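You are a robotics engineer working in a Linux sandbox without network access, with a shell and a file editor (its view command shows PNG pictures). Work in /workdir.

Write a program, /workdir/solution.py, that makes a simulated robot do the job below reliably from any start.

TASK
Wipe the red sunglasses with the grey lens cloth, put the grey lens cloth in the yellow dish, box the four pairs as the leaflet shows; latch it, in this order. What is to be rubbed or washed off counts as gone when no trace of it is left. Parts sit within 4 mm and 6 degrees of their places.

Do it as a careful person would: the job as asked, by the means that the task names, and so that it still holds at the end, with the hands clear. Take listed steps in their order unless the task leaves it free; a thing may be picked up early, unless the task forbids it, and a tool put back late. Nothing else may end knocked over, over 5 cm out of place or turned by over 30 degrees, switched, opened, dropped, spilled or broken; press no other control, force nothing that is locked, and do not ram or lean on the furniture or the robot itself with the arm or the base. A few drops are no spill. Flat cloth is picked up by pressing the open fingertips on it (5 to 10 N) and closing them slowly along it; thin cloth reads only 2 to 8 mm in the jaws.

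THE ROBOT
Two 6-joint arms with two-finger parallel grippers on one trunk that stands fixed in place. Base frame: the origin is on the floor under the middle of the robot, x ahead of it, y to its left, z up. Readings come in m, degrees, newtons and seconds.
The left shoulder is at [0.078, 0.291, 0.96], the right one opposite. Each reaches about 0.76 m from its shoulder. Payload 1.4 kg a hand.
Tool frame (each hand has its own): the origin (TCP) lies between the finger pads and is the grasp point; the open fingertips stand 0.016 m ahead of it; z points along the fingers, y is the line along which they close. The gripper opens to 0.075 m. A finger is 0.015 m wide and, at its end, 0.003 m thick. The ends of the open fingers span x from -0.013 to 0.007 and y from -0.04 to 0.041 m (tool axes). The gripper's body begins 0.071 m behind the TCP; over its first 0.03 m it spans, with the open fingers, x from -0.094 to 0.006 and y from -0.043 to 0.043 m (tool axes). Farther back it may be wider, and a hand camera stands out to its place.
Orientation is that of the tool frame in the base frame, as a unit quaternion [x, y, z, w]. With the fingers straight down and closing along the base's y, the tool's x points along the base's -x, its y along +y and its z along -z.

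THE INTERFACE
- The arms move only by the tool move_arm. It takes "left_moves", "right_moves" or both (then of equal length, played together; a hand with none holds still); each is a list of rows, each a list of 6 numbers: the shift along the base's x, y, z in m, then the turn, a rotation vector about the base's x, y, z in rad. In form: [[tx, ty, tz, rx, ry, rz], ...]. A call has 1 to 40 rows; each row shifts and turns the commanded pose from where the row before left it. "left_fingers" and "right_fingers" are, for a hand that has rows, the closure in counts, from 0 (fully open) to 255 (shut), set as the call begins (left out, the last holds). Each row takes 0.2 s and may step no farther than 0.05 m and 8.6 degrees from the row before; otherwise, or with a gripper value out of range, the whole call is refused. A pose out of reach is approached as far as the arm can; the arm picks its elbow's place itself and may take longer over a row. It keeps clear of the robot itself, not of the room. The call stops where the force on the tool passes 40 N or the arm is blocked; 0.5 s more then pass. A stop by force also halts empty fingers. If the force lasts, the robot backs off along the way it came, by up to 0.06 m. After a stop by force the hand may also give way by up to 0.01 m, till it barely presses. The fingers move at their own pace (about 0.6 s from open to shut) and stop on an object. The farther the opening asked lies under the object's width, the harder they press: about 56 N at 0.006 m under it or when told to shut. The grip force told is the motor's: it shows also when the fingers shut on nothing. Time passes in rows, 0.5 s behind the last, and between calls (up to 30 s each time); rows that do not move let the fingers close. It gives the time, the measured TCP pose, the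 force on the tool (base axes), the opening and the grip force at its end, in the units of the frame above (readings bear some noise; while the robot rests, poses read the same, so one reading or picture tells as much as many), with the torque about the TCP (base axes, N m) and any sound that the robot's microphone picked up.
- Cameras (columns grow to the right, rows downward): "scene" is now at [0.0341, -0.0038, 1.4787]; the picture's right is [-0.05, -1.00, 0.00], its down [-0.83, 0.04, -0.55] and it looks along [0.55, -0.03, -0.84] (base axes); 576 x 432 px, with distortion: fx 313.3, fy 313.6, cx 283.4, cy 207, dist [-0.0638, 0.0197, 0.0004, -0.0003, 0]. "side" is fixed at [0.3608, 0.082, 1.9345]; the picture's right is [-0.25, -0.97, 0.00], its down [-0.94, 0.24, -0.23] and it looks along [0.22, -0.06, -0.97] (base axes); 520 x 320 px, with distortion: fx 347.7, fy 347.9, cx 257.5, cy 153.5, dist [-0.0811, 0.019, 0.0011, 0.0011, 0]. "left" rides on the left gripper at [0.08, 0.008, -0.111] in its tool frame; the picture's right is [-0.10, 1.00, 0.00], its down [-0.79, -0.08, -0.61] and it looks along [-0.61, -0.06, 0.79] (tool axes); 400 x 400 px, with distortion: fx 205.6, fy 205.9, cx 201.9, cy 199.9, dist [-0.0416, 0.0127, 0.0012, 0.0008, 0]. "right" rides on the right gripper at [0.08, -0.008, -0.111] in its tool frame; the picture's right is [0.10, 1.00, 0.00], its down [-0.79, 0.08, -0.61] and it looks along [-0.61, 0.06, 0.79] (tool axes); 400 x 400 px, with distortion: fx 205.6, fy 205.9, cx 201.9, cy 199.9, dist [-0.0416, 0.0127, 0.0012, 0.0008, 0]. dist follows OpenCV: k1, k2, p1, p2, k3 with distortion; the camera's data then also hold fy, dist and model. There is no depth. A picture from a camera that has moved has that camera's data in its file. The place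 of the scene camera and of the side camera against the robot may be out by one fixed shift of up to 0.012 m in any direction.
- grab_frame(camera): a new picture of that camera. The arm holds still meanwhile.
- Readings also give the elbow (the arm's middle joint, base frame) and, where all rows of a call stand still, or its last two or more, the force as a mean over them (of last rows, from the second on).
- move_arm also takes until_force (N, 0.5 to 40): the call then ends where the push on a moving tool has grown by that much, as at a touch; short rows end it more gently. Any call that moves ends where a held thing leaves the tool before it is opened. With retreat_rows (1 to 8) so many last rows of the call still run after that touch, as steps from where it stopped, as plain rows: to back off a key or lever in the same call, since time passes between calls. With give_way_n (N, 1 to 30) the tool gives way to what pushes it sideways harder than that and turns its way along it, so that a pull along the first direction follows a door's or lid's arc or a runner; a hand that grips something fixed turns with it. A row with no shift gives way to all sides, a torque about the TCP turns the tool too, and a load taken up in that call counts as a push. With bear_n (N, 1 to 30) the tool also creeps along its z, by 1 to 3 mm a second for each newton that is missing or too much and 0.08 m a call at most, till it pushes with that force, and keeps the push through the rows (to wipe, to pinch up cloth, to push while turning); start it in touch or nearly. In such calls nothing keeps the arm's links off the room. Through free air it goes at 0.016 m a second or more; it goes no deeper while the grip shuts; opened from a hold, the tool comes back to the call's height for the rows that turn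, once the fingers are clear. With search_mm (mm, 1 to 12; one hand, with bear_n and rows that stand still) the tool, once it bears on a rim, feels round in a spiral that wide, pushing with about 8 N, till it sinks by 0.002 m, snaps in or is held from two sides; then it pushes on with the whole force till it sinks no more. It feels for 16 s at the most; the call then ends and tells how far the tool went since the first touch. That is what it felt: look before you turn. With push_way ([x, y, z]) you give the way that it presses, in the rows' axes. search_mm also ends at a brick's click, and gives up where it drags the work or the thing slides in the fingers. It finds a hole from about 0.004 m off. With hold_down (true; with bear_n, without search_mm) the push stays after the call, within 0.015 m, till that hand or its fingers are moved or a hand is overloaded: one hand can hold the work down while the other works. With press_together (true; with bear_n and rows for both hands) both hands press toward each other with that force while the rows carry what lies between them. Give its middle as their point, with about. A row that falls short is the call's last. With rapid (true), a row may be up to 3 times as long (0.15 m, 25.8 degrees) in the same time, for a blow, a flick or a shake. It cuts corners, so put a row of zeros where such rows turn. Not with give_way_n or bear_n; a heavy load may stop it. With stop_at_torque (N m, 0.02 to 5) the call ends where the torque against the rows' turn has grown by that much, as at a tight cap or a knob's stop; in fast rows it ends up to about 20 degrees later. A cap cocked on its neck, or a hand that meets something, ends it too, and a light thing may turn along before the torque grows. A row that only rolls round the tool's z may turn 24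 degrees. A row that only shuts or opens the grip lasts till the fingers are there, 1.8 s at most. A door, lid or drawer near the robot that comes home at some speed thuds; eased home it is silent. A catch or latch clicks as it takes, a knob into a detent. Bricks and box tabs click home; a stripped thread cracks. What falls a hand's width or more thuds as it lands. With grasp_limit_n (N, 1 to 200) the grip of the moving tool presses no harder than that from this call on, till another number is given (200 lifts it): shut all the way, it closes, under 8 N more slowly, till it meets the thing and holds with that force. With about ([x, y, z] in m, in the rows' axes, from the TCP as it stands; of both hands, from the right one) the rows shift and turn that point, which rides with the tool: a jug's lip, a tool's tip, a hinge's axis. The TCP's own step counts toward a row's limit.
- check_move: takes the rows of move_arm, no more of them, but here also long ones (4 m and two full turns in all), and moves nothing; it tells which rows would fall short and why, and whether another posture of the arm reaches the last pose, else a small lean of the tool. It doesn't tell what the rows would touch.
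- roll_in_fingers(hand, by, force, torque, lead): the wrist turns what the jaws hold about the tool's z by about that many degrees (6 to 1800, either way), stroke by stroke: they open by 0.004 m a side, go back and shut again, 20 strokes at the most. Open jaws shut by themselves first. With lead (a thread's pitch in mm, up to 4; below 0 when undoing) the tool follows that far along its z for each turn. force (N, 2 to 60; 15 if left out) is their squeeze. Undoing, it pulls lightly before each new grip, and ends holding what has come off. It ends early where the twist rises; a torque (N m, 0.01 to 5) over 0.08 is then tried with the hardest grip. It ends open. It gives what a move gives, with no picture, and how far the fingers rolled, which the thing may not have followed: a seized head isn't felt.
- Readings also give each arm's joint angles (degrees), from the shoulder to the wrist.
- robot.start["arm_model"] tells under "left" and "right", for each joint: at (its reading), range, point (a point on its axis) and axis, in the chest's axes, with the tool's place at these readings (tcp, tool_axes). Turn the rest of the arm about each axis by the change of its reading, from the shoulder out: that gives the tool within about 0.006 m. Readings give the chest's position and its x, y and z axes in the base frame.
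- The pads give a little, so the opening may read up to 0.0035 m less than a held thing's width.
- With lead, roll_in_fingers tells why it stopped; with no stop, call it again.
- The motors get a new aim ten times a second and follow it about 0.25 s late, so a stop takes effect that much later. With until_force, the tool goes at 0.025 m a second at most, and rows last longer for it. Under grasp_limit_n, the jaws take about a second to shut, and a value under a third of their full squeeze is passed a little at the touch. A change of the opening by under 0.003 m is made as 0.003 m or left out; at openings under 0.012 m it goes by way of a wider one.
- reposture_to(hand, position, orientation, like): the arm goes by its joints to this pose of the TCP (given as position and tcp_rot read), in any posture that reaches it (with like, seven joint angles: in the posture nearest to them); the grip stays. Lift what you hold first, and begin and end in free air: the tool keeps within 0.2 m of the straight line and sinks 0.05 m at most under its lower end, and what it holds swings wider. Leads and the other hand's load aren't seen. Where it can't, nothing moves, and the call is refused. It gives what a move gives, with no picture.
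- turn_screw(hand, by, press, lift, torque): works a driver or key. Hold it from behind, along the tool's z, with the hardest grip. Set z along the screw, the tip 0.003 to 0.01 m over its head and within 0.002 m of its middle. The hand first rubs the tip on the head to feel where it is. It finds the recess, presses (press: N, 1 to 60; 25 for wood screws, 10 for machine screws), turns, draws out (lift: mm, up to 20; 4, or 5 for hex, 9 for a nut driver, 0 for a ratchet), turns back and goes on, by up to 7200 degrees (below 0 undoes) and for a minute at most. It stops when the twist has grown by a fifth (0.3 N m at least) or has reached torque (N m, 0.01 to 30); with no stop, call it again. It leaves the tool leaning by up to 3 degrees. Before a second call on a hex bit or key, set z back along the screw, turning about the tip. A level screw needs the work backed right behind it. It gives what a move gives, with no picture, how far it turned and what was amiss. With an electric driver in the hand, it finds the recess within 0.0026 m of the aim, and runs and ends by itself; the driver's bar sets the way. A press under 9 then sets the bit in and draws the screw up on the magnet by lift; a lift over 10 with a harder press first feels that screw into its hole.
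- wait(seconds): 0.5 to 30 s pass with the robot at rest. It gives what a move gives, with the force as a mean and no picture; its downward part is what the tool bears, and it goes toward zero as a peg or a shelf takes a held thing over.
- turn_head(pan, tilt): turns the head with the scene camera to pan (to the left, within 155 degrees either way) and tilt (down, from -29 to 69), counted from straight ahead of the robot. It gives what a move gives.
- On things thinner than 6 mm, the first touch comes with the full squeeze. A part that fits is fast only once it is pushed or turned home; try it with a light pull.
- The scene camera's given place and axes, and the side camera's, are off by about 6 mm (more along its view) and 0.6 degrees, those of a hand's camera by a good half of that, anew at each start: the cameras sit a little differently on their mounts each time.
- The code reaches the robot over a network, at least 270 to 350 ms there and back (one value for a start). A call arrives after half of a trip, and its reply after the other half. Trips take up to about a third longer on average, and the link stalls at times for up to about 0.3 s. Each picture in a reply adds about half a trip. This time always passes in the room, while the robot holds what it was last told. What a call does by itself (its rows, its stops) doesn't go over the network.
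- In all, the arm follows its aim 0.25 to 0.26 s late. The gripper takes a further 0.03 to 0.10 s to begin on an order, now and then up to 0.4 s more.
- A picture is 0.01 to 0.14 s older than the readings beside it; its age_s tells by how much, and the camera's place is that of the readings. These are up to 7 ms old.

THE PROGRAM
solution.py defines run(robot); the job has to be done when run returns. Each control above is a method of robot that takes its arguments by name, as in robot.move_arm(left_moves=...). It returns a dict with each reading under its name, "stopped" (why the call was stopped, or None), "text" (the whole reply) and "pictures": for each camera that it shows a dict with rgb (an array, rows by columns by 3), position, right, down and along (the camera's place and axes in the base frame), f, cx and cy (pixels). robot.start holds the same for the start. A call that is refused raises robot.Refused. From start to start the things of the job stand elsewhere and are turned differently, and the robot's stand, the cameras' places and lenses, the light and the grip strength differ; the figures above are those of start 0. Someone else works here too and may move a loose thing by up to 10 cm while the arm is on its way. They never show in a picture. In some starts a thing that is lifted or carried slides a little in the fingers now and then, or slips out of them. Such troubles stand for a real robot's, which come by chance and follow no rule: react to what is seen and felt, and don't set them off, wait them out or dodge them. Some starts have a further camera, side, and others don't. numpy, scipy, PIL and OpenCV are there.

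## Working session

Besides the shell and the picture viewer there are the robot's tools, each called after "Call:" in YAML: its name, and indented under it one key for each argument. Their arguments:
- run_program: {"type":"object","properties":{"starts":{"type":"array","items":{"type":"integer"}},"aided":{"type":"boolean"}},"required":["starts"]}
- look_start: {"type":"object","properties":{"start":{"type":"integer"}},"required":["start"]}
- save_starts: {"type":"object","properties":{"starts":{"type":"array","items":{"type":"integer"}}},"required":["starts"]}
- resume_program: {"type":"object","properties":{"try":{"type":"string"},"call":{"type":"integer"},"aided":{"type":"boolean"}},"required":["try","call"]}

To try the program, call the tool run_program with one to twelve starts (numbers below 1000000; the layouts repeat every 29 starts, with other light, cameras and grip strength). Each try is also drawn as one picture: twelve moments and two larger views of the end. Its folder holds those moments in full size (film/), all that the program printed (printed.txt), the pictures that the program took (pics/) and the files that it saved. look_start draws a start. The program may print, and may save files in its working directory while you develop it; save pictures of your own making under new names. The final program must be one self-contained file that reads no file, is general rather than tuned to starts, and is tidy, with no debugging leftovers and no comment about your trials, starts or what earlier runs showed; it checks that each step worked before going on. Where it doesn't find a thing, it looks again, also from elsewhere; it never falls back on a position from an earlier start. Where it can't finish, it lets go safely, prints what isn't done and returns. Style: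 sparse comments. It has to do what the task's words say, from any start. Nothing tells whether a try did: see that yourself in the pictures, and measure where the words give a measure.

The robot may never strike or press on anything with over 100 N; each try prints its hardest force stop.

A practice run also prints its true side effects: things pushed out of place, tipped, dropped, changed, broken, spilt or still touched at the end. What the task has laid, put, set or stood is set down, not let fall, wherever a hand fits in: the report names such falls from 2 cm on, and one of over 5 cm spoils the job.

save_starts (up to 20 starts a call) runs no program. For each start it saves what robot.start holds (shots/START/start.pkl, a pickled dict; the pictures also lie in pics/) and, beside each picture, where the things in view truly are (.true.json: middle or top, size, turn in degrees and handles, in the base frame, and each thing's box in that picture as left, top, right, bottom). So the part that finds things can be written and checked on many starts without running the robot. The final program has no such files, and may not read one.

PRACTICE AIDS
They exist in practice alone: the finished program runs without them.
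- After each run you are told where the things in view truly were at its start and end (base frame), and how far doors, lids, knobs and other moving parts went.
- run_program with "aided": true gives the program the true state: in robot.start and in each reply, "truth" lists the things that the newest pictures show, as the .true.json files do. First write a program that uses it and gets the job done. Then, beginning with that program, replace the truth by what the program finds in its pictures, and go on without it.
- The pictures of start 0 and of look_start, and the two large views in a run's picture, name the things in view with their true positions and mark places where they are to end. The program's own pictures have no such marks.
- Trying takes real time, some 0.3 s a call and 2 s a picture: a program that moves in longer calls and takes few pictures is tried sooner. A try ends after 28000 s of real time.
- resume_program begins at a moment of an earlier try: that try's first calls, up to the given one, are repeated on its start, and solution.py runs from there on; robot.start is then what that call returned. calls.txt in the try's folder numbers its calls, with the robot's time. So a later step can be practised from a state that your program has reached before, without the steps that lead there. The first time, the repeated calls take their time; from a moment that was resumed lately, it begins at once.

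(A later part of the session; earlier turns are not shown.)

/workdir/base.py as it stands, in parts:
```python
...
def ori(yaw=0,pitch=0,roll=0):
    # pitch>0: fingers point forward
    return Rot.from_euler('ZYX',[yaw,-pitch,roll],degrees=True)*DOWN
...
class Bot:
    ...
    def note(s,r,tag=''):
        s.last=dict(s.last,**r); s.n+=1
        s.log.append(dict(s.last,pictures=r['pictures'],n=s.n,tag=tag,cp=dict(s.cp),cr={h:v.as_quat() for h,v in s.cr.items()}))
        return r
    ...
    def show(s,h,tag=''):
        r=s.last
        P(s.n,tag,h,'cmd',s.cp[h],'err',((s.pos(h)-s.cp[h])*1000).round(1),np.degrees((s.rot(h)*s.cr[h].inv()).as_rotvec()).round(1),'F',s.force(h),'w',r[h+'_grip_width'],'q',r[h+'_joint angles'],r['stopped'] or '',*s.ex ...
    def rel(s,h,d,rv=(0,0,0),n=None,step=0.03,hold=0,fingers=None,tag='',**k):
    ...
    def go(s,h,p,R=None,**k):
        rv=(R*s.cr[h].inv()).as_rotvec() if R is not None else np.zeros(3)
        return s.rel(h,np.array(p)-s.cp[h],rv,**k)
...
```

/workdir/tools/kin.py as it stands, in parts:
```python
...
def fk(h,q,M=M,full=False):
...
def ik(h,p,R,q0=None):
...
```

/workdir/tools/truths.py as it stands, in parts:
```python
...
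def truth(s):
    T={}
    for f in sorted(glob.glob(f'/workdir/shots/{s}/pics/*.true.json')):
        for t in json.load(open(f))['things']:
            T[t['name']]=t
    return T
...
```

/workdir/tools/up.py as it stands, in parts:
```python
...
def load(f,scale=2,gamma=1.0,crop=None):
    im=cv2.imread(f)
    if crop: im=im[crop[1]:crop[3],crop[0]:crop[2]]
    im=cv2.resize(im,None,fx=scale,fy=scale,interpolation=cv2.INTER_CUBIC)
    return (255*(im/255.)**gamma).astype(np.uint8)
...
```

View /workdir/v/a.png

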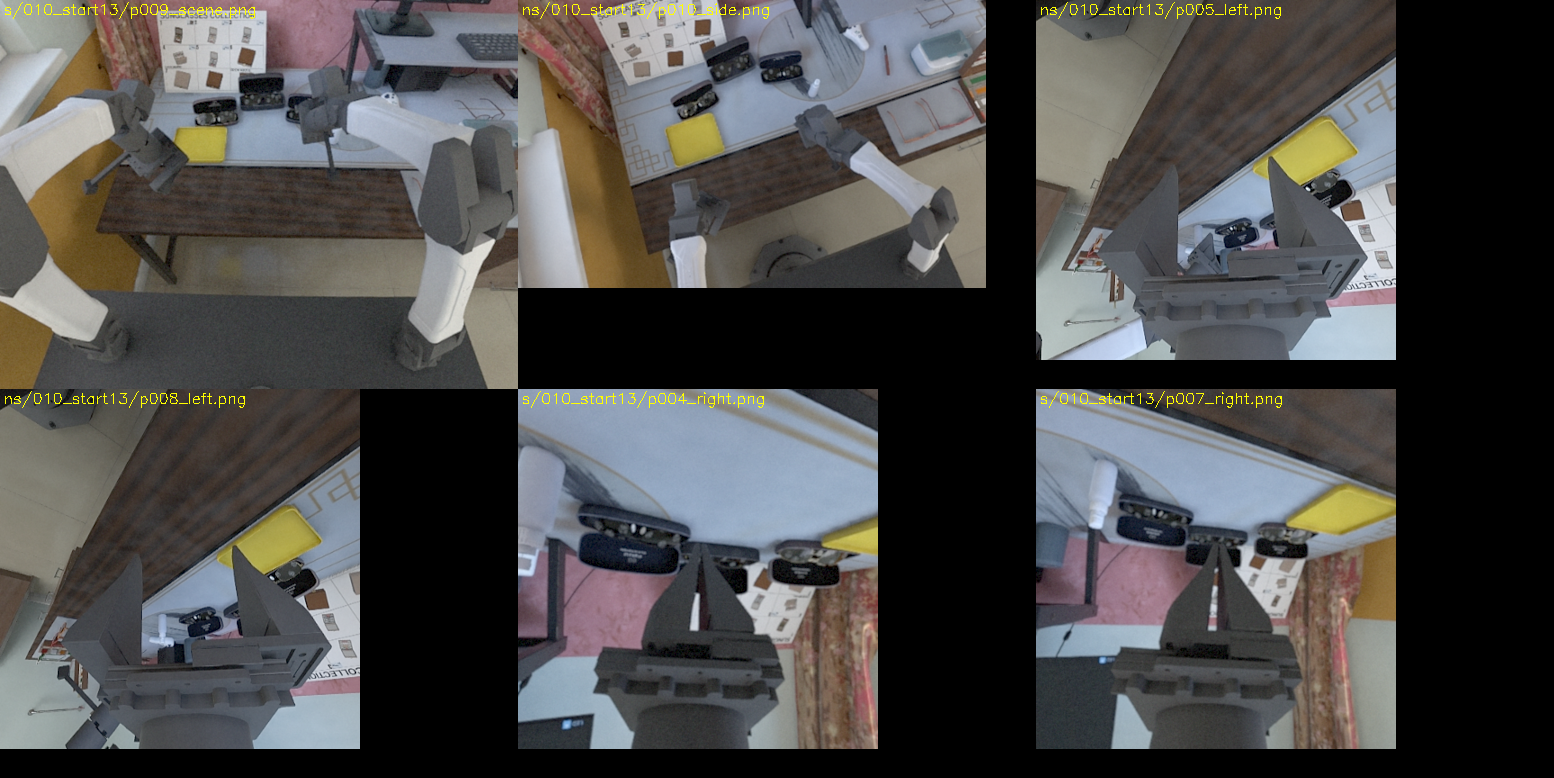

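```bash
cd /workdir; cat base.py > solution.py; cat >> solution.py <<'E'
def main(b):
    h='right'
    b.go(h,[0.42,-0.25,0.88],ori())
    b.rel(h,[0,0,0]); b.rel(h,[0,0,0],n=10)
    b.note(b.r.wait(seconds=3)); b.show(h,'wait')
    for i in range(8): b.rel(h,[0.001,0,0])
    for i in range(8): b.rel(h,[-0.002,0,0])
    for i in range(6): b.rel(h,[0,0,0.003])
    for i in range(6): b.rel(h,[0,0.002,0])
    b.rel(h,[0,0,-0.05]); b.rel(h,[0,0,0.05]); b.rel(h,[0,0,-0.05],n=10); b.rel(h,[0,0,0.05],n=10)
    b.rel(h,[0.05,0,0],n=10); b.rel(h,[-0.05,0,0],n=10); b.rel(h,[0,-0.05,0],n=10); b.rel(h,[0,0.05,0],n=10)
    b.go(h,[0.62,-0.25,0.88],ori(0,30));b.rel(h,[0,0,0]); b.rel(h,[0,0,0],n=10)
    b.rel(h,[0,0,-0.05]); b.rel(h,[0,0,0]);b.rel(h,[0,0,0.05]); b.rel(h,[0,0,0]);b.rel(h,[0,0,-0.05],n=10); b.rel(h,[0,0,0.05],n=10)
    b.go(h,[0.42,-0.25,0.88],ori())
E
```

```text
(no output)
```

Call:
run_program:
  starts: [13]
  aided: true

```text
start 13: the program ran to its end; ended at 77 s after 50 calls; force stops 0; side effects: none; picture: runs/011_start13/film.png
truly, at the start (base frame, m): red sunglasses middle [0.426, 0.195, 0.776], turned -90.0 degrees; dish top [0.686, 0.219, 0.754], turned -90.0 degrees; green sunglasses middle [0.426, -0.195, 0.776], turned -90.0 degrees; orange sunglasses middle [0.423, 0.365, 0.775], turned -90.0 degrees; white sunglasses middle [0.426, -0.37, 0.776], turned -90.0 degrees; red sunglasses right temple middle [0.515, 0.27, 0.775], turned to 0.0 degrees (shut 88.0, open 0.0); orange sunglasses left temple middle [0.51, 0.301, 0.776], turned to 0.0 degrees (shut 84.0, open 0.0); red sunglasses left temple middle [0.515, 0.12, 0.775], turned to 0.0 degrees (shut 84.0, open 0.0); sunglasses box middle [0.487, 0.0, 0.769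], turned -90.0 degrees; padded display board middle [0.487, 0.0, 0.751], turned -90.0 degrees; green sunglasses right temple middle [0.515, -0.12, 0.776], turned to 0.0 degrees (shut 88.0, open 0.0); orange sunglasses right temple middle [0.51, 0.429, 0.776], turned to 0.0 degrees (shut 88.0, open 0.0); brass clasp middle [0.63, 0.0, 0.991], turned to 90.0 degrees (shut 0.0, open 90.0); sunglasses box lid middle [0.623, 0.0, 0.877], turned to 100.0 degrees (shut 0.0, open 100.0); green sunglasses left temple middle [0.515, -0.27, 0.776], turned to 0.0 degrees (shut 84.0, open 0.0); white sunglasses right temple middle [0.515, -0.295, 0.775], turned to 0.0 degrees (shut 88.0, open 0.0)
truly, at the end (base frame, m): red sunglasses middle [0.426, 0.195, 0.776], turned -90.0 degrees; dish top [0.686, 0.219, 0.754], turned -90.0 degrees; green sunglasses middle [0.426, -0.195, 0.776], turned -90.0 degrees; orange sunglasses middle [0.423, 0.365, 0.775], turned -90.0 degrees; white sunglasses middle [0.426, -0.37, 0.776], turned -90.0 degrees; green sunglasses left temple middle [0.515, -0.27, 0.776], turned to 0.0 degrees (shut 84.0, open 0.0); white sunglasses right temple middle [0.515, -0.295, 0.775], turned to 0.0 degrees (shut 88.0, open 0.0); green sunglasses right temple middle [0.515, -0.12, 0.776], turned to 0.0 degrees (shut 88.0, open 0.0); white sunglasses left temple middle [0.515, -0.445, 0.775], turned to 0.0 degrees (shut 84.0, open 0.0); red sunglasses right temple middle [0.515, 0.27, 0.775], turned to 0.0 degrees (shut 88.0, open 0.0); orange sunglasses left temple middle [0.51, 0.301, 0.776], turned to 0.0 degrees (shut 84.0, open 0.0); red sunglasses left temple middle [0.515, 0.12, 0.775], turned to 0.0 degrees (shut 84.0, open 0.0); sunglasses box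 middle [0.487, 0.0, 0.769], turned -90.0 degrees; padded display board middle [0.487, 0.0, 0.751], turned -90.0 degrees; spray cap middle [0.725, -0.259, 0.848], turned -110.0 degrees; spray pump middle [0.725, -0.259, 0.799], turned -110.0 degrees
truly, parts that move: red sunglasses right temple turns from 88 (shut) to 0 (open) degrees: 0 at the start, 0 to 0 on the way, 0 at the end; orange sunglasses left temple turns from 84 (shut) to 0 (open) degrees: 0 at the start, 0 to 0 on the way, 0 at the end; red sunglasses left temple turns from 84 (shut) to 0 (open) degrees: 0 at the start, 0 to 0 on the way, 0 at the end; green sunglasses right temple turns from 88 (shut) to 0 (open) degrees: 0 at the start, 0 to 0 on the way, 0 at the end; orange sunglasses right temple turns from 88 (shut) to 0 (open) degrees: 0 at the start, 0 to 0 on the way, 0 at the end; brass clasp turns from 0 (shut) to 90 (open) degrees: 90 at the start, 90 to 90 on the way, 90 at the end; sunglasses box lid turns from 0 (shut) to 100 (open) degrees: 100 at the start, 100 to 100 on the way, 100 at the end; green sunglasses left temple turns from 84 (shut) to 0 (open) degrees: 0 at the start, 0 to 0 on the way, 0 at the end
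```

```bash
cd /workdir; R=$(ls -d runs/* | tail -1); echo $R; cat $R/out.txt | sed 's/right cmd//; s/ w 0.07[0-9]*//; s/  */ /g' | cut -c1-260
```

```text
runs/011_start13
1 [ 0.42 -0.25 0.88] err [-11.2 -0.9 4.1] [-1.4 1.1 -1. ] F [-4.5 0.3 0. ] q [7.5, 31.3, 0.0, 86.8, 63.3, 91.2, 8.6] 
2 [ 0.42 -0.25 0.88] err [-10.4 -1. 4.4] [-1.1 1.1 -0.6] F [-4.4 -0.3 -0.7] q [7.5, 31.3, 0.0, 86.6, 63.3, 91.0, 8.1] 
3 [ 0.42 -0.25 0.88] err [-10.4 -1. 4.4] [-1.1 1.1 -0.6] F [-5.7 -0.8 -0.9] q [7.5, 31.3, 0.0, 86.6, 63.3, 91.0, 8.1] 
4 wait [ 0.42 -0.25 0.88] err [-10.4 -1. 4.4] [-1.1 1.1 -0.6] F [-5. -0.7 -0.2] q [7.5, 31.3, 0.0, 86.6, 63.3, 91.0, 8.1] 
5 [ 0.421 -0.25 0.88 ] err [-7.5 -0.6 5.3] [-1. 0.6 -0.6] F [-5.3 -0.5 -1.2] q [7.5, 31.7, 0.0, 85.7, 63.4, 91.0, 8.1] 
6 [ 0.422 -0.25 0.88 ] err [-7.2 -0.4 5. ] [-1. 0.6 -0.6] F [-4.2 -0.9 -0.4] q [7.5, 31.9, 0.0, 85.4, 63.4, 91.0, 8.0] 
7 [ 0.423 -0.25 0.88 ] err [-6.4 0. 4.5] [-1. 0.5 -0.5] F [-4.8 0.3 -0.7] q [7.5, 32.3, 0.0, 85.0, 63.4, 91.0, 8.0] 
8 [ 0.424 -0.25 0.88 ] err [-7.3 0. 4.5] [-1. 0.5 -0.5] F [-5.7 -1.2 -0.6] q [7.5, 32.3, 0.0, 84.9, 63.4, 91.0, 8.0] 
9 [ 0.425 -0.25 0.88 ] err [-6.9 -0.1 4.7] [-1.1 0.3 -0.3] F [-5.7 0.2 -0.7] q [7.4, 32.4, 0.0, 84.7, 63.4, 91.0, 7.9] 
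10 [ 0.426 -0.25 0.88 ] err [-6.5 0.4 4.3] [-1.1 0.3 -0.3] F [-5.4 -1. -1.3] q [7.5, 32.8, 0.0, 84.2, 63.4, 91.0, 7.9] 
11 [ 0.427 -0.25 0.88 ] err [-5.9 0.2 4.5] [-1.1 0.1 -0.5] F [-5.5 -0.4 -0.4] q [7.4, 32.9, 0.0, 83.9, 63.4, 91.0, 7.9] 
12 [ 0.428 -0.25 0.88 ] err [-4.7 0.4 5. ] [-1. -0.2 -0.5] F [-5.8 -0.2 -0.4] q [7.4, 33.1, 0.0, 83.4, 63.5, 91.0, 7.8] 
13 [ 0.426 -0.25 0.88 ] err [-2.7 0. 5. ] [-1. -0.2 -0.3] F [-3. 0.2 0.2] q [7.4, 33.1, 0.0, 83.4, 63.4, 91.0, 7.7] 
14 [ 0.424 -0.25 0.88 ] err [-0.8 0. 5. ] [-1. -0.2 -0.3] F [-0.9 0.5 -0.2] q [7.4, 33.1, 0.0, 83.5, 63.4, 91.0, 7.7] 
15 [ 0.422 -0.25 0.88 ] err [1.2 0.1 5. ] [-1. -0.2 -0.3] F [1.4 0.8 1.1] q [7.4, 33.0, 0.0, 83.5, 63.4, 91.0, 7.7] 
16 [ 0.42 -0.25 0.88] err [ 0.7 -0.4 3.4] [-1.1 0.3 -0.3] F [2.3 1.1 1.6] q [7.4, 33.0, 0.0, 84.1, 63.3, 91.0, 7.7] 
17 [ 0.418 -0.25 0.88 ] err [ 0.1 -0.5 1.6] [-1. 0.7 -0.2] F [3.5 0.2 1.5] q [7.4, 33.0, 0.0, 84.6, 63.3, 91.0, 7.7] 
18 [ 0.416 -0.25 0.88 ] err [-1.5 -1.1 -1. ] [-1.1 1.4 -0.3] F [3.8 1. 1.4] q [7.4, 32.9, 0.0, 85.4, 63.2, 91.0, 7.7] 
19 [ 0.414 -0.25 0.88 ] err [-3.1 -1.6 -3.9] [-1.3 2.1 -0.2] F [4.3 0.6 0. ] q [7.4, 32.9, 0.0, 86.2, 63.0, 91.0, 7.7] 
20 [ 0.412 -0.25 0.88 ] err [-3.4 -1.7 -5.9] [-1.4 2.3 -0.2] F [5.9 0.3 0.5] q [7.4, 32.9, 0.0, 86.8, 62.7, 91.0, 7.7] 
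21 [ 0.412 -0.25 0.883] err [-3.2 -1.7 -8.9] [-1.4 2.2 -0.2] F [ 5. 0.8 -0.3] q [7.4, 32.9, 0.0, 86.8, 62.7, 91.0, 7.7] 
22 [ 0.412 -0.25 0.886] err [ -3.1 -1.6 -11.3] [-1.3 2.2 -0.2] F [ 2.8 -0.5 -1.7] q [7.4, 32.8, 0.0, 86.8, 62.8, 91.0, 7.7] 
23 [ 0.412 -0.25 0.889] err [ -3. -1.3 -13.4] [-1.3 2.1 -0.2] F [ 2.6 1.1 -1.6] q [7.5, 32.6, 0.0, 86.8, 62.8, 91.0, 7.8] 
24 [ 0.412 -0.25 0.892] err [ -3.4 -1.5 -15.4] [-1.3 2.1 -0.2] F [ 0.9 0.5 -1.4] q [7.5, 32.5, 0.0, 86.8, 63.0, 91.0, 7.8] 
25 [ 0.412 -0.25 0.895] err [ -2.9 -1.4 -16.2] [-1.3 1.8 -0.3] F [-0.3 -0.5 -2.8] q [7.5, 32.2, 0.0, 86.7, 63.1, 91.0, 7.7] 
26 [ 0.412 -0.25 0.898] err [ -2. -1.2 -16.5] [-1.3 1.7 -0.2] F [ 0.5 0. -2.2] q [7.5, 32.2, 0.0, 86.1, 63.6, 91.0, 7.7] 
27 [ 0.412 -0.248 0.898] err [ -2.6 -2. -16.3] [-1.3 1.8 -0.1] F [ 0.1 0.1 -2. ] q [7.6, 32.2, 0.0, 86.0, 63.8, 91.0, 7.8] 
28 [ 0.412 -0.246 0.898] err [ -1. -3.5 -15. ] [-1.3 1.6 -0.1] F [ 0.3 -0.1 -2.9] q [7.7, 32.2, 0.0, 85.7, 63.9, 91.0, 7.8] 
29 [ 0.412 -0.244 0.898] err [ -1.2 -5.2 -14.9] [-1.3 1.6 -0.1] F [-0.6 0.1 -2.1] q [7.8, 32.2, 0.0, 85.6, 63.9, 91.0, 7.8] 
30 [ 0.412 -0.242 0.898] err [ -1.5 -5.8 -15.2] [-1.1 1.6 0.2] F [-0.5 0.1 -2.6] q [8.0, 32.2, 0.0, 85.6, 63.9, 91.0, 7.8] 
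31 [ 0.412 -0.24 0.898] err [ -1.3 -5.9 -14.6] [-1.1 1.6 0.5] F [-0.6 -1. -2.3] q [8.3, 32.2, 0.0, 85.5, 64.0, 91.0, 7.9] 
32 [ 0.412 -0.238 0.898] err [ -1.6 -6.7 -14.2] [-1.3 1.6 0.3] F [ 0.3 -1.8 -1.9] q [8.5, 32.2, 0.0, 85.5, 64.0, 91.0, 8.1] 
33 [ 0.412 -0.238 0.848] err [-1.6 -6.4 13.1] [-1. 0.2 0.3] F [ 1.3 -0.9 1.4] q [8.5, 32.4, 0.0, 90.3, 57.7, 91.0, 8.2] 
34 [ 0.412 -0.238 0.898] err [ 3.4 -5.9 -14.2] [-1. 0.3 0.3] F [-0.3 -1. -1.5] q [8.5, 32.2, 0.0, 85.3, 63.1, 91.0, 8.1] 
35 [ 0.412 -0.238 0.848] err [ 2.2 -5.8 13. ] [-0.9 -0.6 0.3] F [ 0.5 -0.5 1.5] q [8.5, 32.3, 0.0, 90.2, 56.9, 91.0, 8.2] 
36 [ 0.412 -0.238 0.898] err [ -0.4 -6.1 -15.3] [-1.3 1.3 0.3] F [-0.6 -1.4 -2.9] q [8.5, 32.2, 0.0, 85.6, 63.5, 91.0, 8.2] 
37 [ 0.462 -0.238 0.898] err [ 3.4 -0.5 4.1] [-0.8 -1.8 0. ] F [-5.9 -0.7 -1.7] q [8.2, 41.4, 0.0, 65.5, 71.4, 91.0, 8.1] 
38 [ 0.412 -0.238 0.898] err [-1.9 -6.1 -6.5] [-1.4 2.5 0.3] F [5.6 0.2 0.5] q [8.5, 32.7, 0.0, 83.1, 66.9, 91.0, 8.2] 
39 [ 0.412 -0.288 0.898] err [-1.9 0.7 -6.4] [-1.1 2.5 -0.6] F [ 5.2 -0.2 0.1] q [2.2, 31.6, 0.0, 84.8, 66.1, 91.1, 2.8] 
40 [ 0.412 -0.238 0.898] err [-6.6 -6.1 -7.7] [-1.3 2.5 0.6] F [ 0.5 0.4 -1.3] q [8.6, 31.7, 0.0, 85.0, 66.1, 90.9, 8.1] 
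41 [ 0.62 -0.25 0.88] err [-10.8 5.5 5.1] [1.4 1.6 0.1] F [-7.4 -0.9 -1.7] q [5.8, 50.8, 0.0, 55.0, 45.9, 91.4, 5.7] 
42 [ 0.62 -0.25 0.88] err [-7.7 5.7 7. ] [1.4 1. 0.2] F [-7.7 0.1 -0.1] q [5.8, 51.0, 0.0, 54.5, 45.6, 91.4, 5.5] 
43 [ 0.62 -0.25 0.88] err [-7.7 5.7 7. ] [1.4 1. 0.2] F [-7.7 -1.2 -0.2] q [5.8, 51.0, 0.0, 54.5, 45.6, 91.4, 5.5] 
44 [ 0.62 -0.25 0.83] err [-5.1 6. 11.5] [1.5 0.9 0.3] F [ 0.9 -0.3 1.5] q [5.8, 53.1, 0.0, 61.1, 36.7, 91.4, 5.5] 
45 [ 0.62 -0.25 0.83] err [ 0.3 6.5 13. ] [ 1.6 -0.4 0.3] F [ 0. -0.1 1.8] q [5.8, 53.2, 0.0, 61.1, 35.4, 91.4, 5.5] 
46 [ 0.62 -0.25 0.88] err [ 5.2 6.7 -11. ] [ 1.6 -0.7 0.3] F [-1.2 0.5 -1.5] q [5.8, 53.2, 0.0, 55.1, 40.9, 91.4, 5.5] 
47 [ 0.62 -0.25 0.88] err [ 0.5 6.6 -12.6] [1.5 0.5 0.3] F [-1.9 -0.3 -1.9] q [5.8, 53.2, 0.0, 55.1, 42.1, 91.4, 5.5] 
48 [ 0.62 -0.25 0.83] err [ 0.3 6.7 14.3] [ 1.6 -0.4 0.3] F [ 0.7 -0.2 2.5] q [5.8, 53.1, 0.0, 60.8, 35.7, 91.5, 5.5] 
49 [ 0.62 -0.25 0.88] err [ -1.3 6.7 -16.2] [1.4 0.8 0.2] F [-1.6 0.1 -2.4] q [5.8, 53.2, 0.0, 55.8, 41.8, 91.4, 5.5] 
50 [ 0.42 -0.25 0.88] err [ 8.7 -5.3 -8.3] [-1.1 -0.6 0.5] F [ 4.3 0. -1.3] q [6.7, 34.5, 0.0, 84.3, 60.7, 91.1, 6.1] 
```

```bash
cd /workdir; cat > tools/jerr.py <<'E'
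import sys,pickle; sys.path.insert(0,'/workdir/tools')
from kin import *
np.set_printoptions(precision=2,suppress=True,linewidth=200,sign=' ',floatmode='fixed')
L=pickle.load(open(sys.argv[1]+'/log.pkl','rb')); h=sys.argv[2]
prev=None
for r in L:
    q=np.array(r[h+'_joint angles'])[J]
    qm,e=ik(h,np.array(r[h+'_position']),Rot.from_quat(r[h+'_tcp_rot']),q)
    qc,e=ik(h,r['cp'][h],Rot.from_quat(r['cr'][h]),q)
    x,Rt,P,A=fk(h,q,full=True)
    tau=np.cross(A,x-P)@np.array(r[h+'_contact_force'])+A@np.array(r[h+'_torque'])
    if not r['pictures'] or r['n']==0: print('%2d'%r['n'],'cmd-q',qc-qm,'dq',qm-(prev if prev is not None else qm),'tau',-tau, 'fkerr %.1f'%(1000*np.linalg.norm(x-r[h+'_position'])))
    prev=qm
E
python3 tools/jerr.py runs/011_start13 right;  python3 tools/jerr.py runs/007_start13 left | head -9
```

```text
 0 cmd-q [-0.00  0.00  0.00  0.00  0.00  0.00] dq [ 0.00  0.00  0.00  0.00  0.00  0.00] tau [-0.12  0.25  0.02 -0.18  0.04  0.02] fkerr 0.4
 1 cmd-q [-0.46  1.45 -1.55 -1.23 -1.20 -1.50] dq [-36.70  14.32   6.39 -18.39   0.09 -34.73] tau [-0.28 -0.44 -1.43 -1.16  0.09 -0.06] fkerr 0.3
 2 cmd-q [-0.39  1.32 -1.27 -1.34 -0.98 -0.97] dq [-0.07  0.13 -0.28  0.11 -0.22 -0.53] tau [-0.06 -0.62 -1.51 -1.07 -0.03 -0.04] fkerr 0.4
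 3 cmd-q [-0.39  1.32 -1.27 -1.34 -0.98 -0.97] dq [ 0.00  0.00  0.00  0.00  0.00  0.00] tau [ 0.02 -0.79 -1.97 -1.39 -0.06  0.02] fkerr 0.4
 4 cmd-q [-0.39  1.32 -1.27 -1.34 -0.98 -0.97] dq [ 0.00  0.00  0.00  0.00  0.00  0.00] tau [ 0.03 -0.51 -1.62 -1.26 -0.07  0.00] fkerr 0.4
 5 cmd-q [-0.38  1.29 -0.91 -1.09 -0.95 -0.95] dq [-0.03  0.25 -0.72 -0.12 -0.04 -0.04] tau [-0.08 -0.83 -1.86 -1.25 -0.05  0.01] fkerr 0.5
 6 cmd-q [-0.40  1.20 -0.84 -1.07 -0.95 -0.98] dq [ 0.00  0.31 -0.41  0.10 -0.00  0.00] tau [ 0.21 -0.53 -1.44 -1.09 -0.11 -0.06] fkerr 0.5
 7 cmd-q [-0.46  1.10 -0.78 -0.91 -0.96 -0.92] dq [ 0.04  0.33 -0.42 -0.02  0.02 -0.07] tau [-0.28 -0.59 -1.55 -1.10  0.08 -0.08] fkerr 0.4
 8 cmd-q [-0.47  1.30 -1.10 -0.79 -0.96 -0.93] dq [-0.00  0.02 -0.03  0.01 -0.00 -0.00] tau [ 0.20 -0.65 -1.87 -1.38 -0.17 -0.01] fkerr 0.3
 9 cmd-q [-0.51  1.32 -1.07 -0.74 -1.09 -0.86] dq [ 0.03  0.20 -0.38  0.08  0.13 -0.09] tau [-0.34 -0.67 -1.83 -1.33  0.09 -0.02] fkerr 0.4
10 cmd-q [-0.58  1.20 -0.97 -0.72 -1.09 -0.92] dq [ 0.04  0.35 -0.45  0.11 -0.00  0.04] tau [ 0.11 -0.86 -1.90 -1.26 -0.06  0.02] fkerr 0.3
11 cmd-q [-0.54  1.31 -1.06 -0.51 -1.12 -1.00] dq [-0.06  0.11 -0.27 -0.07  0.03  0.06] tau [-0.07 -0.59 -1.75 -1.34  0.02 -0.04] fkerr 0.2
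12 cmd-q [-0.51  1.41 -1.05 -0.27 -1.05 -0.97] dq [-0.04  0.12 -0.37 -0.11 -0.07 -0.04] tau [-0.16 -0.54 -1.76 -1.34  0.01 -0.05] fkerr 0.3
13 cmd-q [-0.44  0.97 -0.35 -0.53 -1.05 -0.78] dq [-0.04 -0.01  0.02 -0.01 -0.00 -0.16] tau [-0.19 -0.16 -0.85 -0.73 -0.00 -0.04] fkerr 0.4
14 cmd-q [-0.40  0.55  0.33 -0.79 -1.05 -0.75] dq [ 0.00 -0.02  0.04 -0.01 -0.00  0.00] tau [-0.20 -0.14 -0.29 -0.20  0.06 -0.05] fkerr 0.4
15 cmd-q [-0.38  0.10  1.04 -1.05 -1.05 -0.73] dq [ 0.01  0.00 -0.00  0.00  0.00  0.01] tau [-0.17  0.46  0.63  0.27  0.05 -0.08] fkerr 0.4
16 cmd-q [-0.34 -0.42  1.40 -1.46 -1.09 -0.69] dq [-0.01  0.08  0.34  0.15  0.04 -0.00] tau [-0.25  0.69  1.00  0.47  0.05 -0.08] fkerr 0.4
17 cmd-q [-0.29 -0.70  1.35 -1.46 -0.93 -0.52] dq [-0.02 -0.16  0.74 -0.25 -0.16 -0.13] tau [ 0.14  0.73  1.29  0.71 -0.09 -0.05] fkerr 0.3
18 cmd-q [-0.23 -1.15  1.31 -1.67 -0.96 -0.58] dq [-0.02  0.01  0.73 -0.04  0.02  0.10] tau [-0.20  0.71  1.38  0.79  0.05 -0.01] fkerr 0.3
19 cmd-q [-0.21 -1.64  1.24 -1.82 -0.98 -0.46] dq [ 0.02  0.05  0.75 -0.10  0.02 -0.09] tau [ 0.03  0.27  1.23  0.94 -0.07 -0.06] fkerr 0.3
20 cmd-q [-0.24 -1.92  1.16 -1.69 -1.06 -0.49] dq [ 0.06 -0.14  0.75 -0.37  0.08  0.07] tau [ 0.22  0.59  1.83  1.30 -0.14 -0.06] fkerr 0.4
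21 cmd-q [-0.24 -2.03  0.65 -0.96 -1.08 -0.49] dq [ 0.00 -0.07  0.08 -0.13  0.01  0.00] tau [-0.06  0.28  1.45  1.17 -0.06 -0.02] fkerr 0.2
22 cmd-q [-0.20 -2.17  0.31 -0.46 -0.96 -0.45] dq [-0.03 -0.03 -0.10  0.11 -0.11 -0.04] tau [ 0.33 -0.34  0.50  0.73 -0.24 -0.00] fkerr 0.2
23 cmd-q [-0.25 -2.20 -0.12  0.11 -0.98 -0.50] dq [ 0.05 -0.13 -0.02  0.05  0.01  0.05] tau [-0.23 -0.29  0.54  0.74  0.03 -0.08] fkerr 0.5
24 cmd-q [-0.23 -2.20 -0.59  0.58 -0.98 -0.48] dq [-0.02 -0.15  0.01  0.15  0.00 -0.02] tau [-0.12 -0.36  0.05  0.32 -0.00 -0.04] fkerr 0.6
25 cmd-q [-0.23 -2.10 -0.88  1.00 -1.01 -0.60] dq [ 0.00 -0.24 -0.18  0.20  0.03  0.12] tau [ 0.16 -0.89 -0.58  0.13 -0.17  0.01] fkerr 0.5
26 cmd-q [-0.27 -2.18 -0.80  1.11 -1.02 -0.51] dq [ 0.03 -0.06 -0.56  0.51  0.02 -0.08] tau [ 0.04 -0.62 -0.20  0.31 -0.12 -0.03] fkerr 0.4
27 cmd-q [-0.17 -2.13 -0.86  1.00 -1.00 -0.30] dq [ 0.19  0.01 -0.03  0.14 -0.02  0.07] tau [-0.04 -0.62 -0.32  0.16 -0.05  0.00] fkerr 0.3
28 cmd-q [ 0.06 -2.14 -0.48  0.86 -1.03 -0.07] dq [ 0.05  0.07 -0.47  0.17  0.03  0.05] tau [ 0.05 -0.91 -0.44  0.25 -0.07 -0.00] fkerr 0.5
29 cmd-q [ 0.30 -2.04 -0.62  0.90 -1.03  0.17] dq [ 0.05 -0.04  0.04  0.00 -0.00  0.05] tau [-0.10 -0.65 -0.49  0.06 -0.01  0.02] fkerr 0.4
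30 cmd-q [ 0.39 -1.96 -0.81  1.02 -0.92  0.60] dq [ 0.20 -0.02  0.09 -0.09 -0.11 -0.15] tau [-0.11 -0.87 -0.61  0.06  0.00  0.04] fkerr 0.6
31 cmd-q [ 0.38 -1.97 -0.65  0.87 -0.91  0.83] dq [ 0.29  0.07 -0.26  0.19 -0.01  0.06] tau [ 0.22 -0.77 -0.61 -0.00 -0.24  0.14] fkerr 0.4
32 cmd-q [ 0.46 -1.86 -0.72  0.82 -1.02  0.78] dq [ 0.21 -0.03 -0.04  0.09  0.11  0.32] tau [ 0.57 -0.54 -0.27  0.19 -0.39  0.15] fkerr 0.4
33 cmd-q [ 0.42  1.18  1.22 -2.78 -0.99  0.77] dq [ 0.03  0.12  4.91 -6.42 -0.03  0.02] tau [ 0.33  0.48  0.54  0.11 -0.30  0.10] fkerr 0.2
34 cmd-q [ 0.47 -1.74 -0.66  1.92 -0.97  0.81] dq [-0.04 -0.24 -4.96  5.32 -0.02 -0.04] tau [ 0.31 -0.46 -0.35  0.05 -0.27  0.07] fkerr 0.5
35 cmd-q [ 0.42  1.12  1.44 -2.13 -0.99  0.77] dq [ 0.05  0.30  4.75 -5.98  0.02  0.04] tau [ 0.20  0.47  0.35 -0.04 -0.16  0.04] fkerr 0.4
36 cmd-q [ 0.38 -1.88 -0.89  1.34 -1.06  0.71] dq [ 0.04 -0.17 -4.52  6.56  0.07  0.06] tau [ 0.44 -0.98 -0.75  0.01 -0.30  0.08] fkerr 0.4
37 cmd-q [-0.27  1.16 -0.75  1.29 -1.05 -0.25] dq [ -0.34   9.15 -19.96   7.68  -0.01  -0.03] tau [-0.04 -0.97 -1.85 -1.34 -0.04 -0.01] fkerr 0.6
38 cmd-q [ 0.37 -2.33  1.60 -1.97 -0.99  0.70] dq [ 0.34 -8.70 17.47 -4.37 -0.06  0.04] tau [ 0.16  0.47  1.64  1.22 -0.15  0.07] fkerr 0.2
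39 cmd-q [-0.48 -2.39  1.68 -1.87 -1.03 -1.08] dq [-6.31 -0.98  1.51 -0.65  0.04 -5.39] tau [ 0.16  0.29  1.44  1.13 -0.09 -0.02] fkerr 0.4
40 cmd-q [ 0.29 -1.33 -0.24 -1.10 -0.88  0.85] dq [ 6.39 -0.02  0.34 -0.21 -0.15  5.24] tau [-0.14 -0.47 -0.16  0.13  0.01  0.01] fkerr 0.6
41 cmd-q [-0.22  1.46 -1.00 -1.99  1.31 -0.82] dq [ -2.84  19.01 -29.68 -20.35   0.58  -2.42] tau [ 0.07 -1.53 -2.43 -1.93  0.07  0.01] fkerr 0.7
42 cmd-q [-0.22  1.26 -0.40 -1.79  1.28 -0.70] dq [ 0.01  0.20 -0.61 -0.20  0.03 -0.13] tau [-0.48 -0.71 -1.96 -1.87  0.20 -0.05] fkerr 0.6
43 cmd-q [-0.22  1.26 -0.40 -1.79  1.28 -0.70] dq [ 0.00  0.00  0.00  0.00  0.00  0.00] tau [ 0.24 -0.79 -2.04 -1.93 -0.02  0.02] fkerr 0.6
44 cmd-q [-0.19  1.12  0.85 -2.78  1.39 -0.69] dq [-0.03  2.18  6.45 -8.75 -0.11 -0.00] tau [ 0.27  0.82  0.64  0.23 -0.01 -0.07] fkerr 0.5
45 cmd-q [-0.19  1.06  0.89 -1.43  1.38 -0.68] dq [-0.00  0.06 -0.03 -1.34  0.01 -0.02] tau [ 0.08  0.90  0.52  0.08  0.05 -0.06] fkerr 0.9
46 cmd-q [-0.17 -1.01 -0.94  2.81  1.36 -0.64] dq [-0.02  0.02 -5.88  5.50  0.02 -0.03] tau [-0.34 -0.85 -0.71 -0.31  0.15 -0.06] fkerr 1.0
47 cmd-q [-0.21 -1.05 -0.83  1.54  1.34 -0.69] dq [ 0.04  0.04 -0.11  1.27  0.02  0.05] tau [ 0.07 -1.12 -1.02 -0.51  0.04 -0.03] fkerr 0.5
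48 cmd-q [-0.22  1.12  1.07 -1.68  1.37 -0.69] dq [ 0.00 -0.13  5.80 -6.52 -0.03  0.00] tau [ 0.18  1.37  0.95  0.30  0.01 -0.06] fkerr 0.4
49 cmd-q [-0.27 -1.04 -1.55  1.88  1.23 -0.73] dq [ 0.05  0.12 -5.09  6.18  0.14  0.03] tau [-0.12 -1.39 -1.13 -0.49  0.08 -0.06] fkerr 0.3
50 cmd-q [ 0.34 -1.84  1.08  1.20 -1.20  0.81] dq [  0.89 -18.69  28.40  19.03  -0.33   0.71] tau [ 0.14 -0.00  1.12  1.16 -0.14  0.05] fkerr 0.3
 0 cmd-q [ 0.00 -0.00  0.00 -0.00  0.00 -0.00] dq [ 0.00  0.00  0.00  0.00  0.00  0.00] tau [ 0.04  0.20 -0.03 -0.17 -0.01 -0.01] fkerr 0.2
 1 cmd-q [ 0.04 -0.01 -0.01  0.02  0.00  0.04] dq [-0.04  0.01  0.01 -0.02 -0.00 -0.04] tau [ 0.10 -0.26 -0.45 -0.19 -0.13  0.05] fkerr 0.3
 2 cmd-q [-0.30  1.35 -1.71  1.58  0.23 -0.76] dq [ -4.96  25.96 -26.29  -0.34  -0.02  -4.04] tau [-0.06 -0.83 -1.68 -1.23 -0.01  0.00] fkerr 0.4
 3 cmd-q [-0.32  2.09 -2.48 -1.53 -1.71 -1.02] dq [ -3.66  22.58 -20.36 -50.69 -34.45 -35.36] tau [-1.03 -1.09 -2.02 -1.69  0.53 -0.32] fkerr 0.5
 5 cmd-q [ 0.32  2.03  0.65 -3.31 -0.98  1.53] dq [  1.24   0.90   8.32 -29.25  -4.01   9.79] tau [-0.08  1.06  0.62  0.22  0.03 -0.02] fkerr 0.6
 7 cmd-q [ 0.42 -2.33 -0.92  2.89  2.26  1.34] dq [  0.04 -10.61  18.71   2.28  44.03  17.45] tau [ 0.29 -1.31 -0.38 -0.01 -0.01  0.04] fkerr 0.7
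 9 cmd-q [ 0.01  2.26 -3.64  5.59 -0.89  0.88] dq [ -0.25  20.20 -45.77  45.98   0.20   2.71] tau [ 0.44 -1.31 -1.64 -1.52 -0.19  0.13] fkerr 0.3
11 cmd-q [ 0.11 -1.71  0.22  2.05 -0.80  0.46] dq [  2.23 -30.00  37.17  31.21  -4.74   4.21] tau [ 0.34  1.19  2.09  1.55 -0.21  0.02] fkerr 0.3
12 cmd-q [ 0.26 -1.09  0.83 -1.18 -0.28  1.74] dq [ 24.43 -41.04  53.86 -10.83  -0.52  23.29] tau [ 0.58  0.32  1.27  0.82 -0.35 -0.03] fkerr 0.5
```

```bash
cd /workdir; mkdir -p src exp
cat > src/a_arm.py <<'E'
import cv2
import numpy as np
from scipy import ndimage
from scipy.optimize import least_squares
from scipy.spatial.transform import Rotation

UP = np.array([0.0, 0.0, 1.0])
JOINTS = [0, 1, 3, 4, 5, 6]
OPEN = 0.075


class Failed(Exception):
    pass


def rot(v):
    return cv2.Rodrigues(np.asarray(v, float))[0]


def rotvec(R):
    return Rotation.from_matrix(R[:3, :3]).as_rotvec()


def pose(p=(0, 0, 0), R=None):
    T = np.eye(4)
    T[:3, 3] = p
    if R is not None:
        T[:3, :3] = R[:3, :3]
    return T


def shift(x=0.0, y=0.0, z=0.0):
    return pose((x, y, z))


def turn(axis, degrees):
    return pose(R=rot(np.eye(3)["xyz".index(axis)] * np.radians(degrees)))


def inv(T):
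    return pose(-T[:3, :3].T @ T[:3, 3], T[:3, :3].T)


def apply(T, points):
    return np.asarray(points, float) @ T[:3, :3].T + T[:3, 3]


def hand(p, yaw=0.0, pitch=0.0, spin=0.0):
    """Fingers down, leaned by pitch toward the heading yaw, then spun about their own axis."""
    return pose(p) @ turn("z", yaw) @ turn("y", -pitch) @ turn("z", spin) @ turn("y", 180)


def blend(A, B, s):
    return pose(A[:3, 3] + s * (B[:3, 3] - A[:3, 3]), rot(s * rotvec(B[:3, :3] @ A[:3, :3].T)) @ A[:3, :3])


def gap(A, B):
    """Shift and rotation vector that lead from pose A to pose B."""
    return np.r_[B[:3, 3] - A[:3, 3], rotvec(B[:3, :3] @ A[:3, :3].T)]


def norm(v):
    return float(np.linalg.norm(v))


class Arm:
    """One arm, commanded through its joints so that their friction can be led."""

    def __init__(self, robot, side):
        self.robot, self.side = robot, side
        model = robot.start["arm_model"][side]
        chest = pose(robot.start["chest position"], np.array(robot.start["chest axes"]).T)
        self.points = apply(chest, model["point"])[JOINTS]
        axes = (np.array(model["axis"]) @ chest[:3, :3].T)[JOINTS]
        self.axes = axes / np.linalg.norm(axes, axis=1)[:, None]
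        self.zero = np.radians(model["at"])[JOINTS]
        self.limits = np.radians(model["range"])[JOINTS]
        self.tool = chest @ pose(model["tcp"], Rotation.from_matrix(np.array(model["tool_axes"]).T).as_matrix())
        self.band = np.radians([[-0.4, -1.7, -1.0, -1.5, -1.1, -0.8], [0.4, 1.2, 1.1, 1.4, 1.1, 0.8]])
        self.way = np.zeros(6)
        self.read(robot.start)
        self.command, self.q_command = self.reading, self.ik(self.reading, self.q)[0]

    def chain(self, q):
        T, points, axes = np.eye(4), [], []
        for p, a, angle in zip(self.points, self.axes, q - self.zero):
            points.append(apply(T, p))
            axes.append(T[:3, :3] @ a)
            R = rot(a * angle)
            T = T @ pose(p - R @ p, R)
        return T @ self.tool, np.array(points), np.array(axes)

    def fk(self, q):
        return self.chain(q)[0]

    def jacobian(self, q):
        T, points, axes = self.chain(q)
        return T, np.r_[np.cross(axes, T[:3, 3] - points).T, axes.T]

    def ik(self, goal, q, margin=0.0):
        weight = np.array([1, 1, 1, 0.1, 0.1, 0.1])
        for _ in range(50):
            T, J = self.jacobian(q)
            e, J = gap(T, goal) * weight, J * weight[:, None]
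            if norm(e) < 2e-5:
                break
            step = np.linalg.solve(J.T @ J + 1e-5 * np.eye(6), J.T @ e)
            q = np.clip(q + step * min(1, 0.3 / np.abs(step).max()), self.limits[:, 0] + margin, self.limits[:, 1] - margin)
        return q, norm(e)

    def read(self, reply):
        side = self.side
        self.reading = pose(reply[side + "_position"], Rotation.from_quat(reply[side + "_tcp_rot"]).as_matrix())
        self.force = np.array(reply[side + "_contact_force"])
        self.width = reply[side + "_grip_width"]
        q = np.radians(reply[side + "_joint angles"])[JOINTS]
        T, J = self.jacobian(q)
        weight = np.array([8, 8, 8, 0.6, 0.6, 0.6])
        J = J * weight[:, None]
        self.q = q + np.linalg.solve(J.T @ J + np.eye(6), J.T @ (gap(T, self.reading) * weight))

    def send(self, commands, hold=0, width=None, **options):
        rows = []
        for q in commands:
            goal = self.fk(q)
            step = gap(self.command, goal)
            n = int(max(norm(step[:3]) / 0.048, norm(step[3:]) / 0.145)) + 1
            rows += [(step / n).tolist()] * n
            self.command, self.q_command = goal, q
        rows += [[0.0] * 6] * hold
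        if width is not None:
            options[self.side + "_fingers"] = int(round(255 * (1 - width / OPEN)))
        for i in range(0, len(rows), 40):
            reply = self.robot.move_arm(**{self.side + "_moves": rows[i:i + 40]}, **options)
            self.read(reply)
        return reply

    def follow(self, path, hold=3, learn=True, **options):
        commands, last = [], self.q
        lead, run = self.q_command - self.q, np.zeros(6)
        for q in path:
            moving = np.abs(q - last) > np.radians(0.08)
            way = np.where(moving, np.sign(q - last), self.way)
            turned = way != self.way
            run = np.where(turned, 0, run) + np.abs(q - last) * moving
            edge = np.where(way > 0, self.band[1], self.band[0])
            lead = np.where(turned | (run > np.radians(2)), 0.9 * edge, lead)
            self.way, last = way, np.where(moving, q, last)
            commands.append(np.clip(last + lead, self.limits[:, 0] + 0.02, self.limits[:, 1] - 0.02))
        reply = self.send(commands, hold, **options)
        if learn:
            for j in np.flatnonzero(run > np.radians(1)):
                k = int(self.way[j] > 0)
                lag = self.way[j] * np.clip(self.way[j] * (self.q_command[j] - self.q[j]), 0.002, 0.05)
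                self.band[k, j] += 0.5 * (lag - self.band[k, j])
        return reply

    def line(self, goal, speed=0.12, **options):
        start = self.fk(self.q)
        step = gap(start, goal)
        n = int(max(norm(step[:3]), 0.22 * norm(step[3:])) / (0.2 * speed)) + 1
        path, q = [], self.q
        for s in np.arange(1, n + 1) / n:
            q, miss = self.ik(blend(start, goal, s), q, 0.05)
            path.append(q)
        if miss > 0.003:
            raise Failed("out of reach %s" % goal[:3, 3])
        return self.follow(path, **options)

    def go(self, goal, within=None, **options):
        self.line(goal, **options)
        for _ in range(5 if within else 0):
            e = gap(self.reading, goal)
            if norm(e[:3]) < within and norm(e[3:]) < 12 * within:
                break
            self.line(goal, hold=2)

    def grip(self, width, hold=3, **options):
        return self.send([], hold, width, **options)
E
cat > src/dev.py <<'E'


import pickle, time, os, copy, traceback
np.set_printoptions(precision=4, suppress=True, linewidth=200)
_OUT = open('out.txt', 'w')
def P(*a): print(*a, file=_OUT, flush=True)
def mm(v): return (np.asarray(v) * 1000).round(1)
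def err(A, B):
    e = gap(A, B); return '%s mm %s deg' % (mm(e[:3]), np.degrees(e[3:]).round(1))
class Spy:
    def __init__(s, r, n0=0):
        s.r = r; s.start = r.start; s.Refused = r.Refused; s.n = n0; s.log = [dict(r.start, n=n0, call='start')]; s.truth = {}; s.job = None
        s.see(r.start)
    def see(s, r):
        for t in r.get('truth') or []: s.truth[t['name']] = dict(t, n=s.n)
    def __getattr__(s, name):
        if name.startswith('_'): raise AttributeError(name)
        def f(**k):
            r = getattr(s.r, name)(**k); s.n += 1
            s.log.append(dict(r, n=s.n, call=name, args=k)); s.see(r)
            for c, p in (r.get('pictures') or {}).items():
                cv2.imwrite('p%04d_%s.png' % (s.n, c), p['rgb'][:, :, ::-1]); p['n'] = s.n
            ex = [l for l in r['text'].split('\n') if l and not l.startswith(('left_', 'right_', 'chest', 'head', 'clock')) and 'joints allow' not in l]
            if name != 'grab_frame' and (ex or r.get('stopped')): P('   !', s.n, name, r.get('stopped'), *ex)
            return r
        return f
    def __reduce__(s): return (int, ())
    def dump(s): pickle.dump(s.log, open('log.pkl', 'wb'))
def keep(spy, obj, name):
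    pickle.dump((spy.n, obj), open('state_%s.pkl' % name, 'wb')); P('== state', name, 'call', spy.n)
E
cat > exp/ctl.py <<'E'
def run(robot):
    r=Spy(robot)
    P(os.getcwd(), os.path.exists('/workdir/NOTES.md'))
    try:
        L,R=Arm(r,'left'),Arm(r,'right')
        L.go(hand([0.28,0.42,0.97],20)); R.go(hand([0.28,-0.42,0.97],-20))
        r.grab_frame(camera='scene')
        bx,by,_=r.truth['sunglasses box']['centre']
        for A,s in((L,1),(R,-1)):
            for (x,y,z,pitch,yaw) in [(-0.03,0.36,0.88,5,0),(-0.02,0.2,0.87,5,0),(-0.05,0.2,0.85,0,-70),(-0.06,0.05,0.9,15,-20),(-0.05,0,0.87,15,0),(-0.02,0,0.83,20,-30),(-0.02,0,0.84,20,-90),(-0.07,0,0.86,15,-90),(-0.08,0.0,0.9,12,30),(-0.1,0.03,0.95,15,-30),(-0.15,0.1,0.97,5,0)]:
                p=np.array([bx+x,by+s*y,z]); head=np.degrees(np.arctan2(p[1]-0.3*s,p[0]-0.06))
                for extra in range(0,40,5):
                    T=hand(p,head,pitch+extra,yaw*s-head)
                    q,e=A.ik(T,A.q,0.1)
                    if e<1e-3 and q[2]>0.4: break
                A.line(T); o=[]
                for k in range(3):
                    e=gap(A.reading,T); o.append('%.1f/%.1f'%(1000*norm(e[:3]),np.degrees(norm(e[3:]))))
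                    if k<2: A.line(T,hold=2)
                r.grab_frame(camera=A.side)
                P(r.n,A.side,extra,*o)
            P(np.degrees(A.band).round(1))
            A.go(hand([0.28,0.42*s,0.97],20*s))
    finally: r.dump()
E
cat src/a_arm.py src/dev.py exp/ctl.py > solution.py
```

```text
(no output)
```

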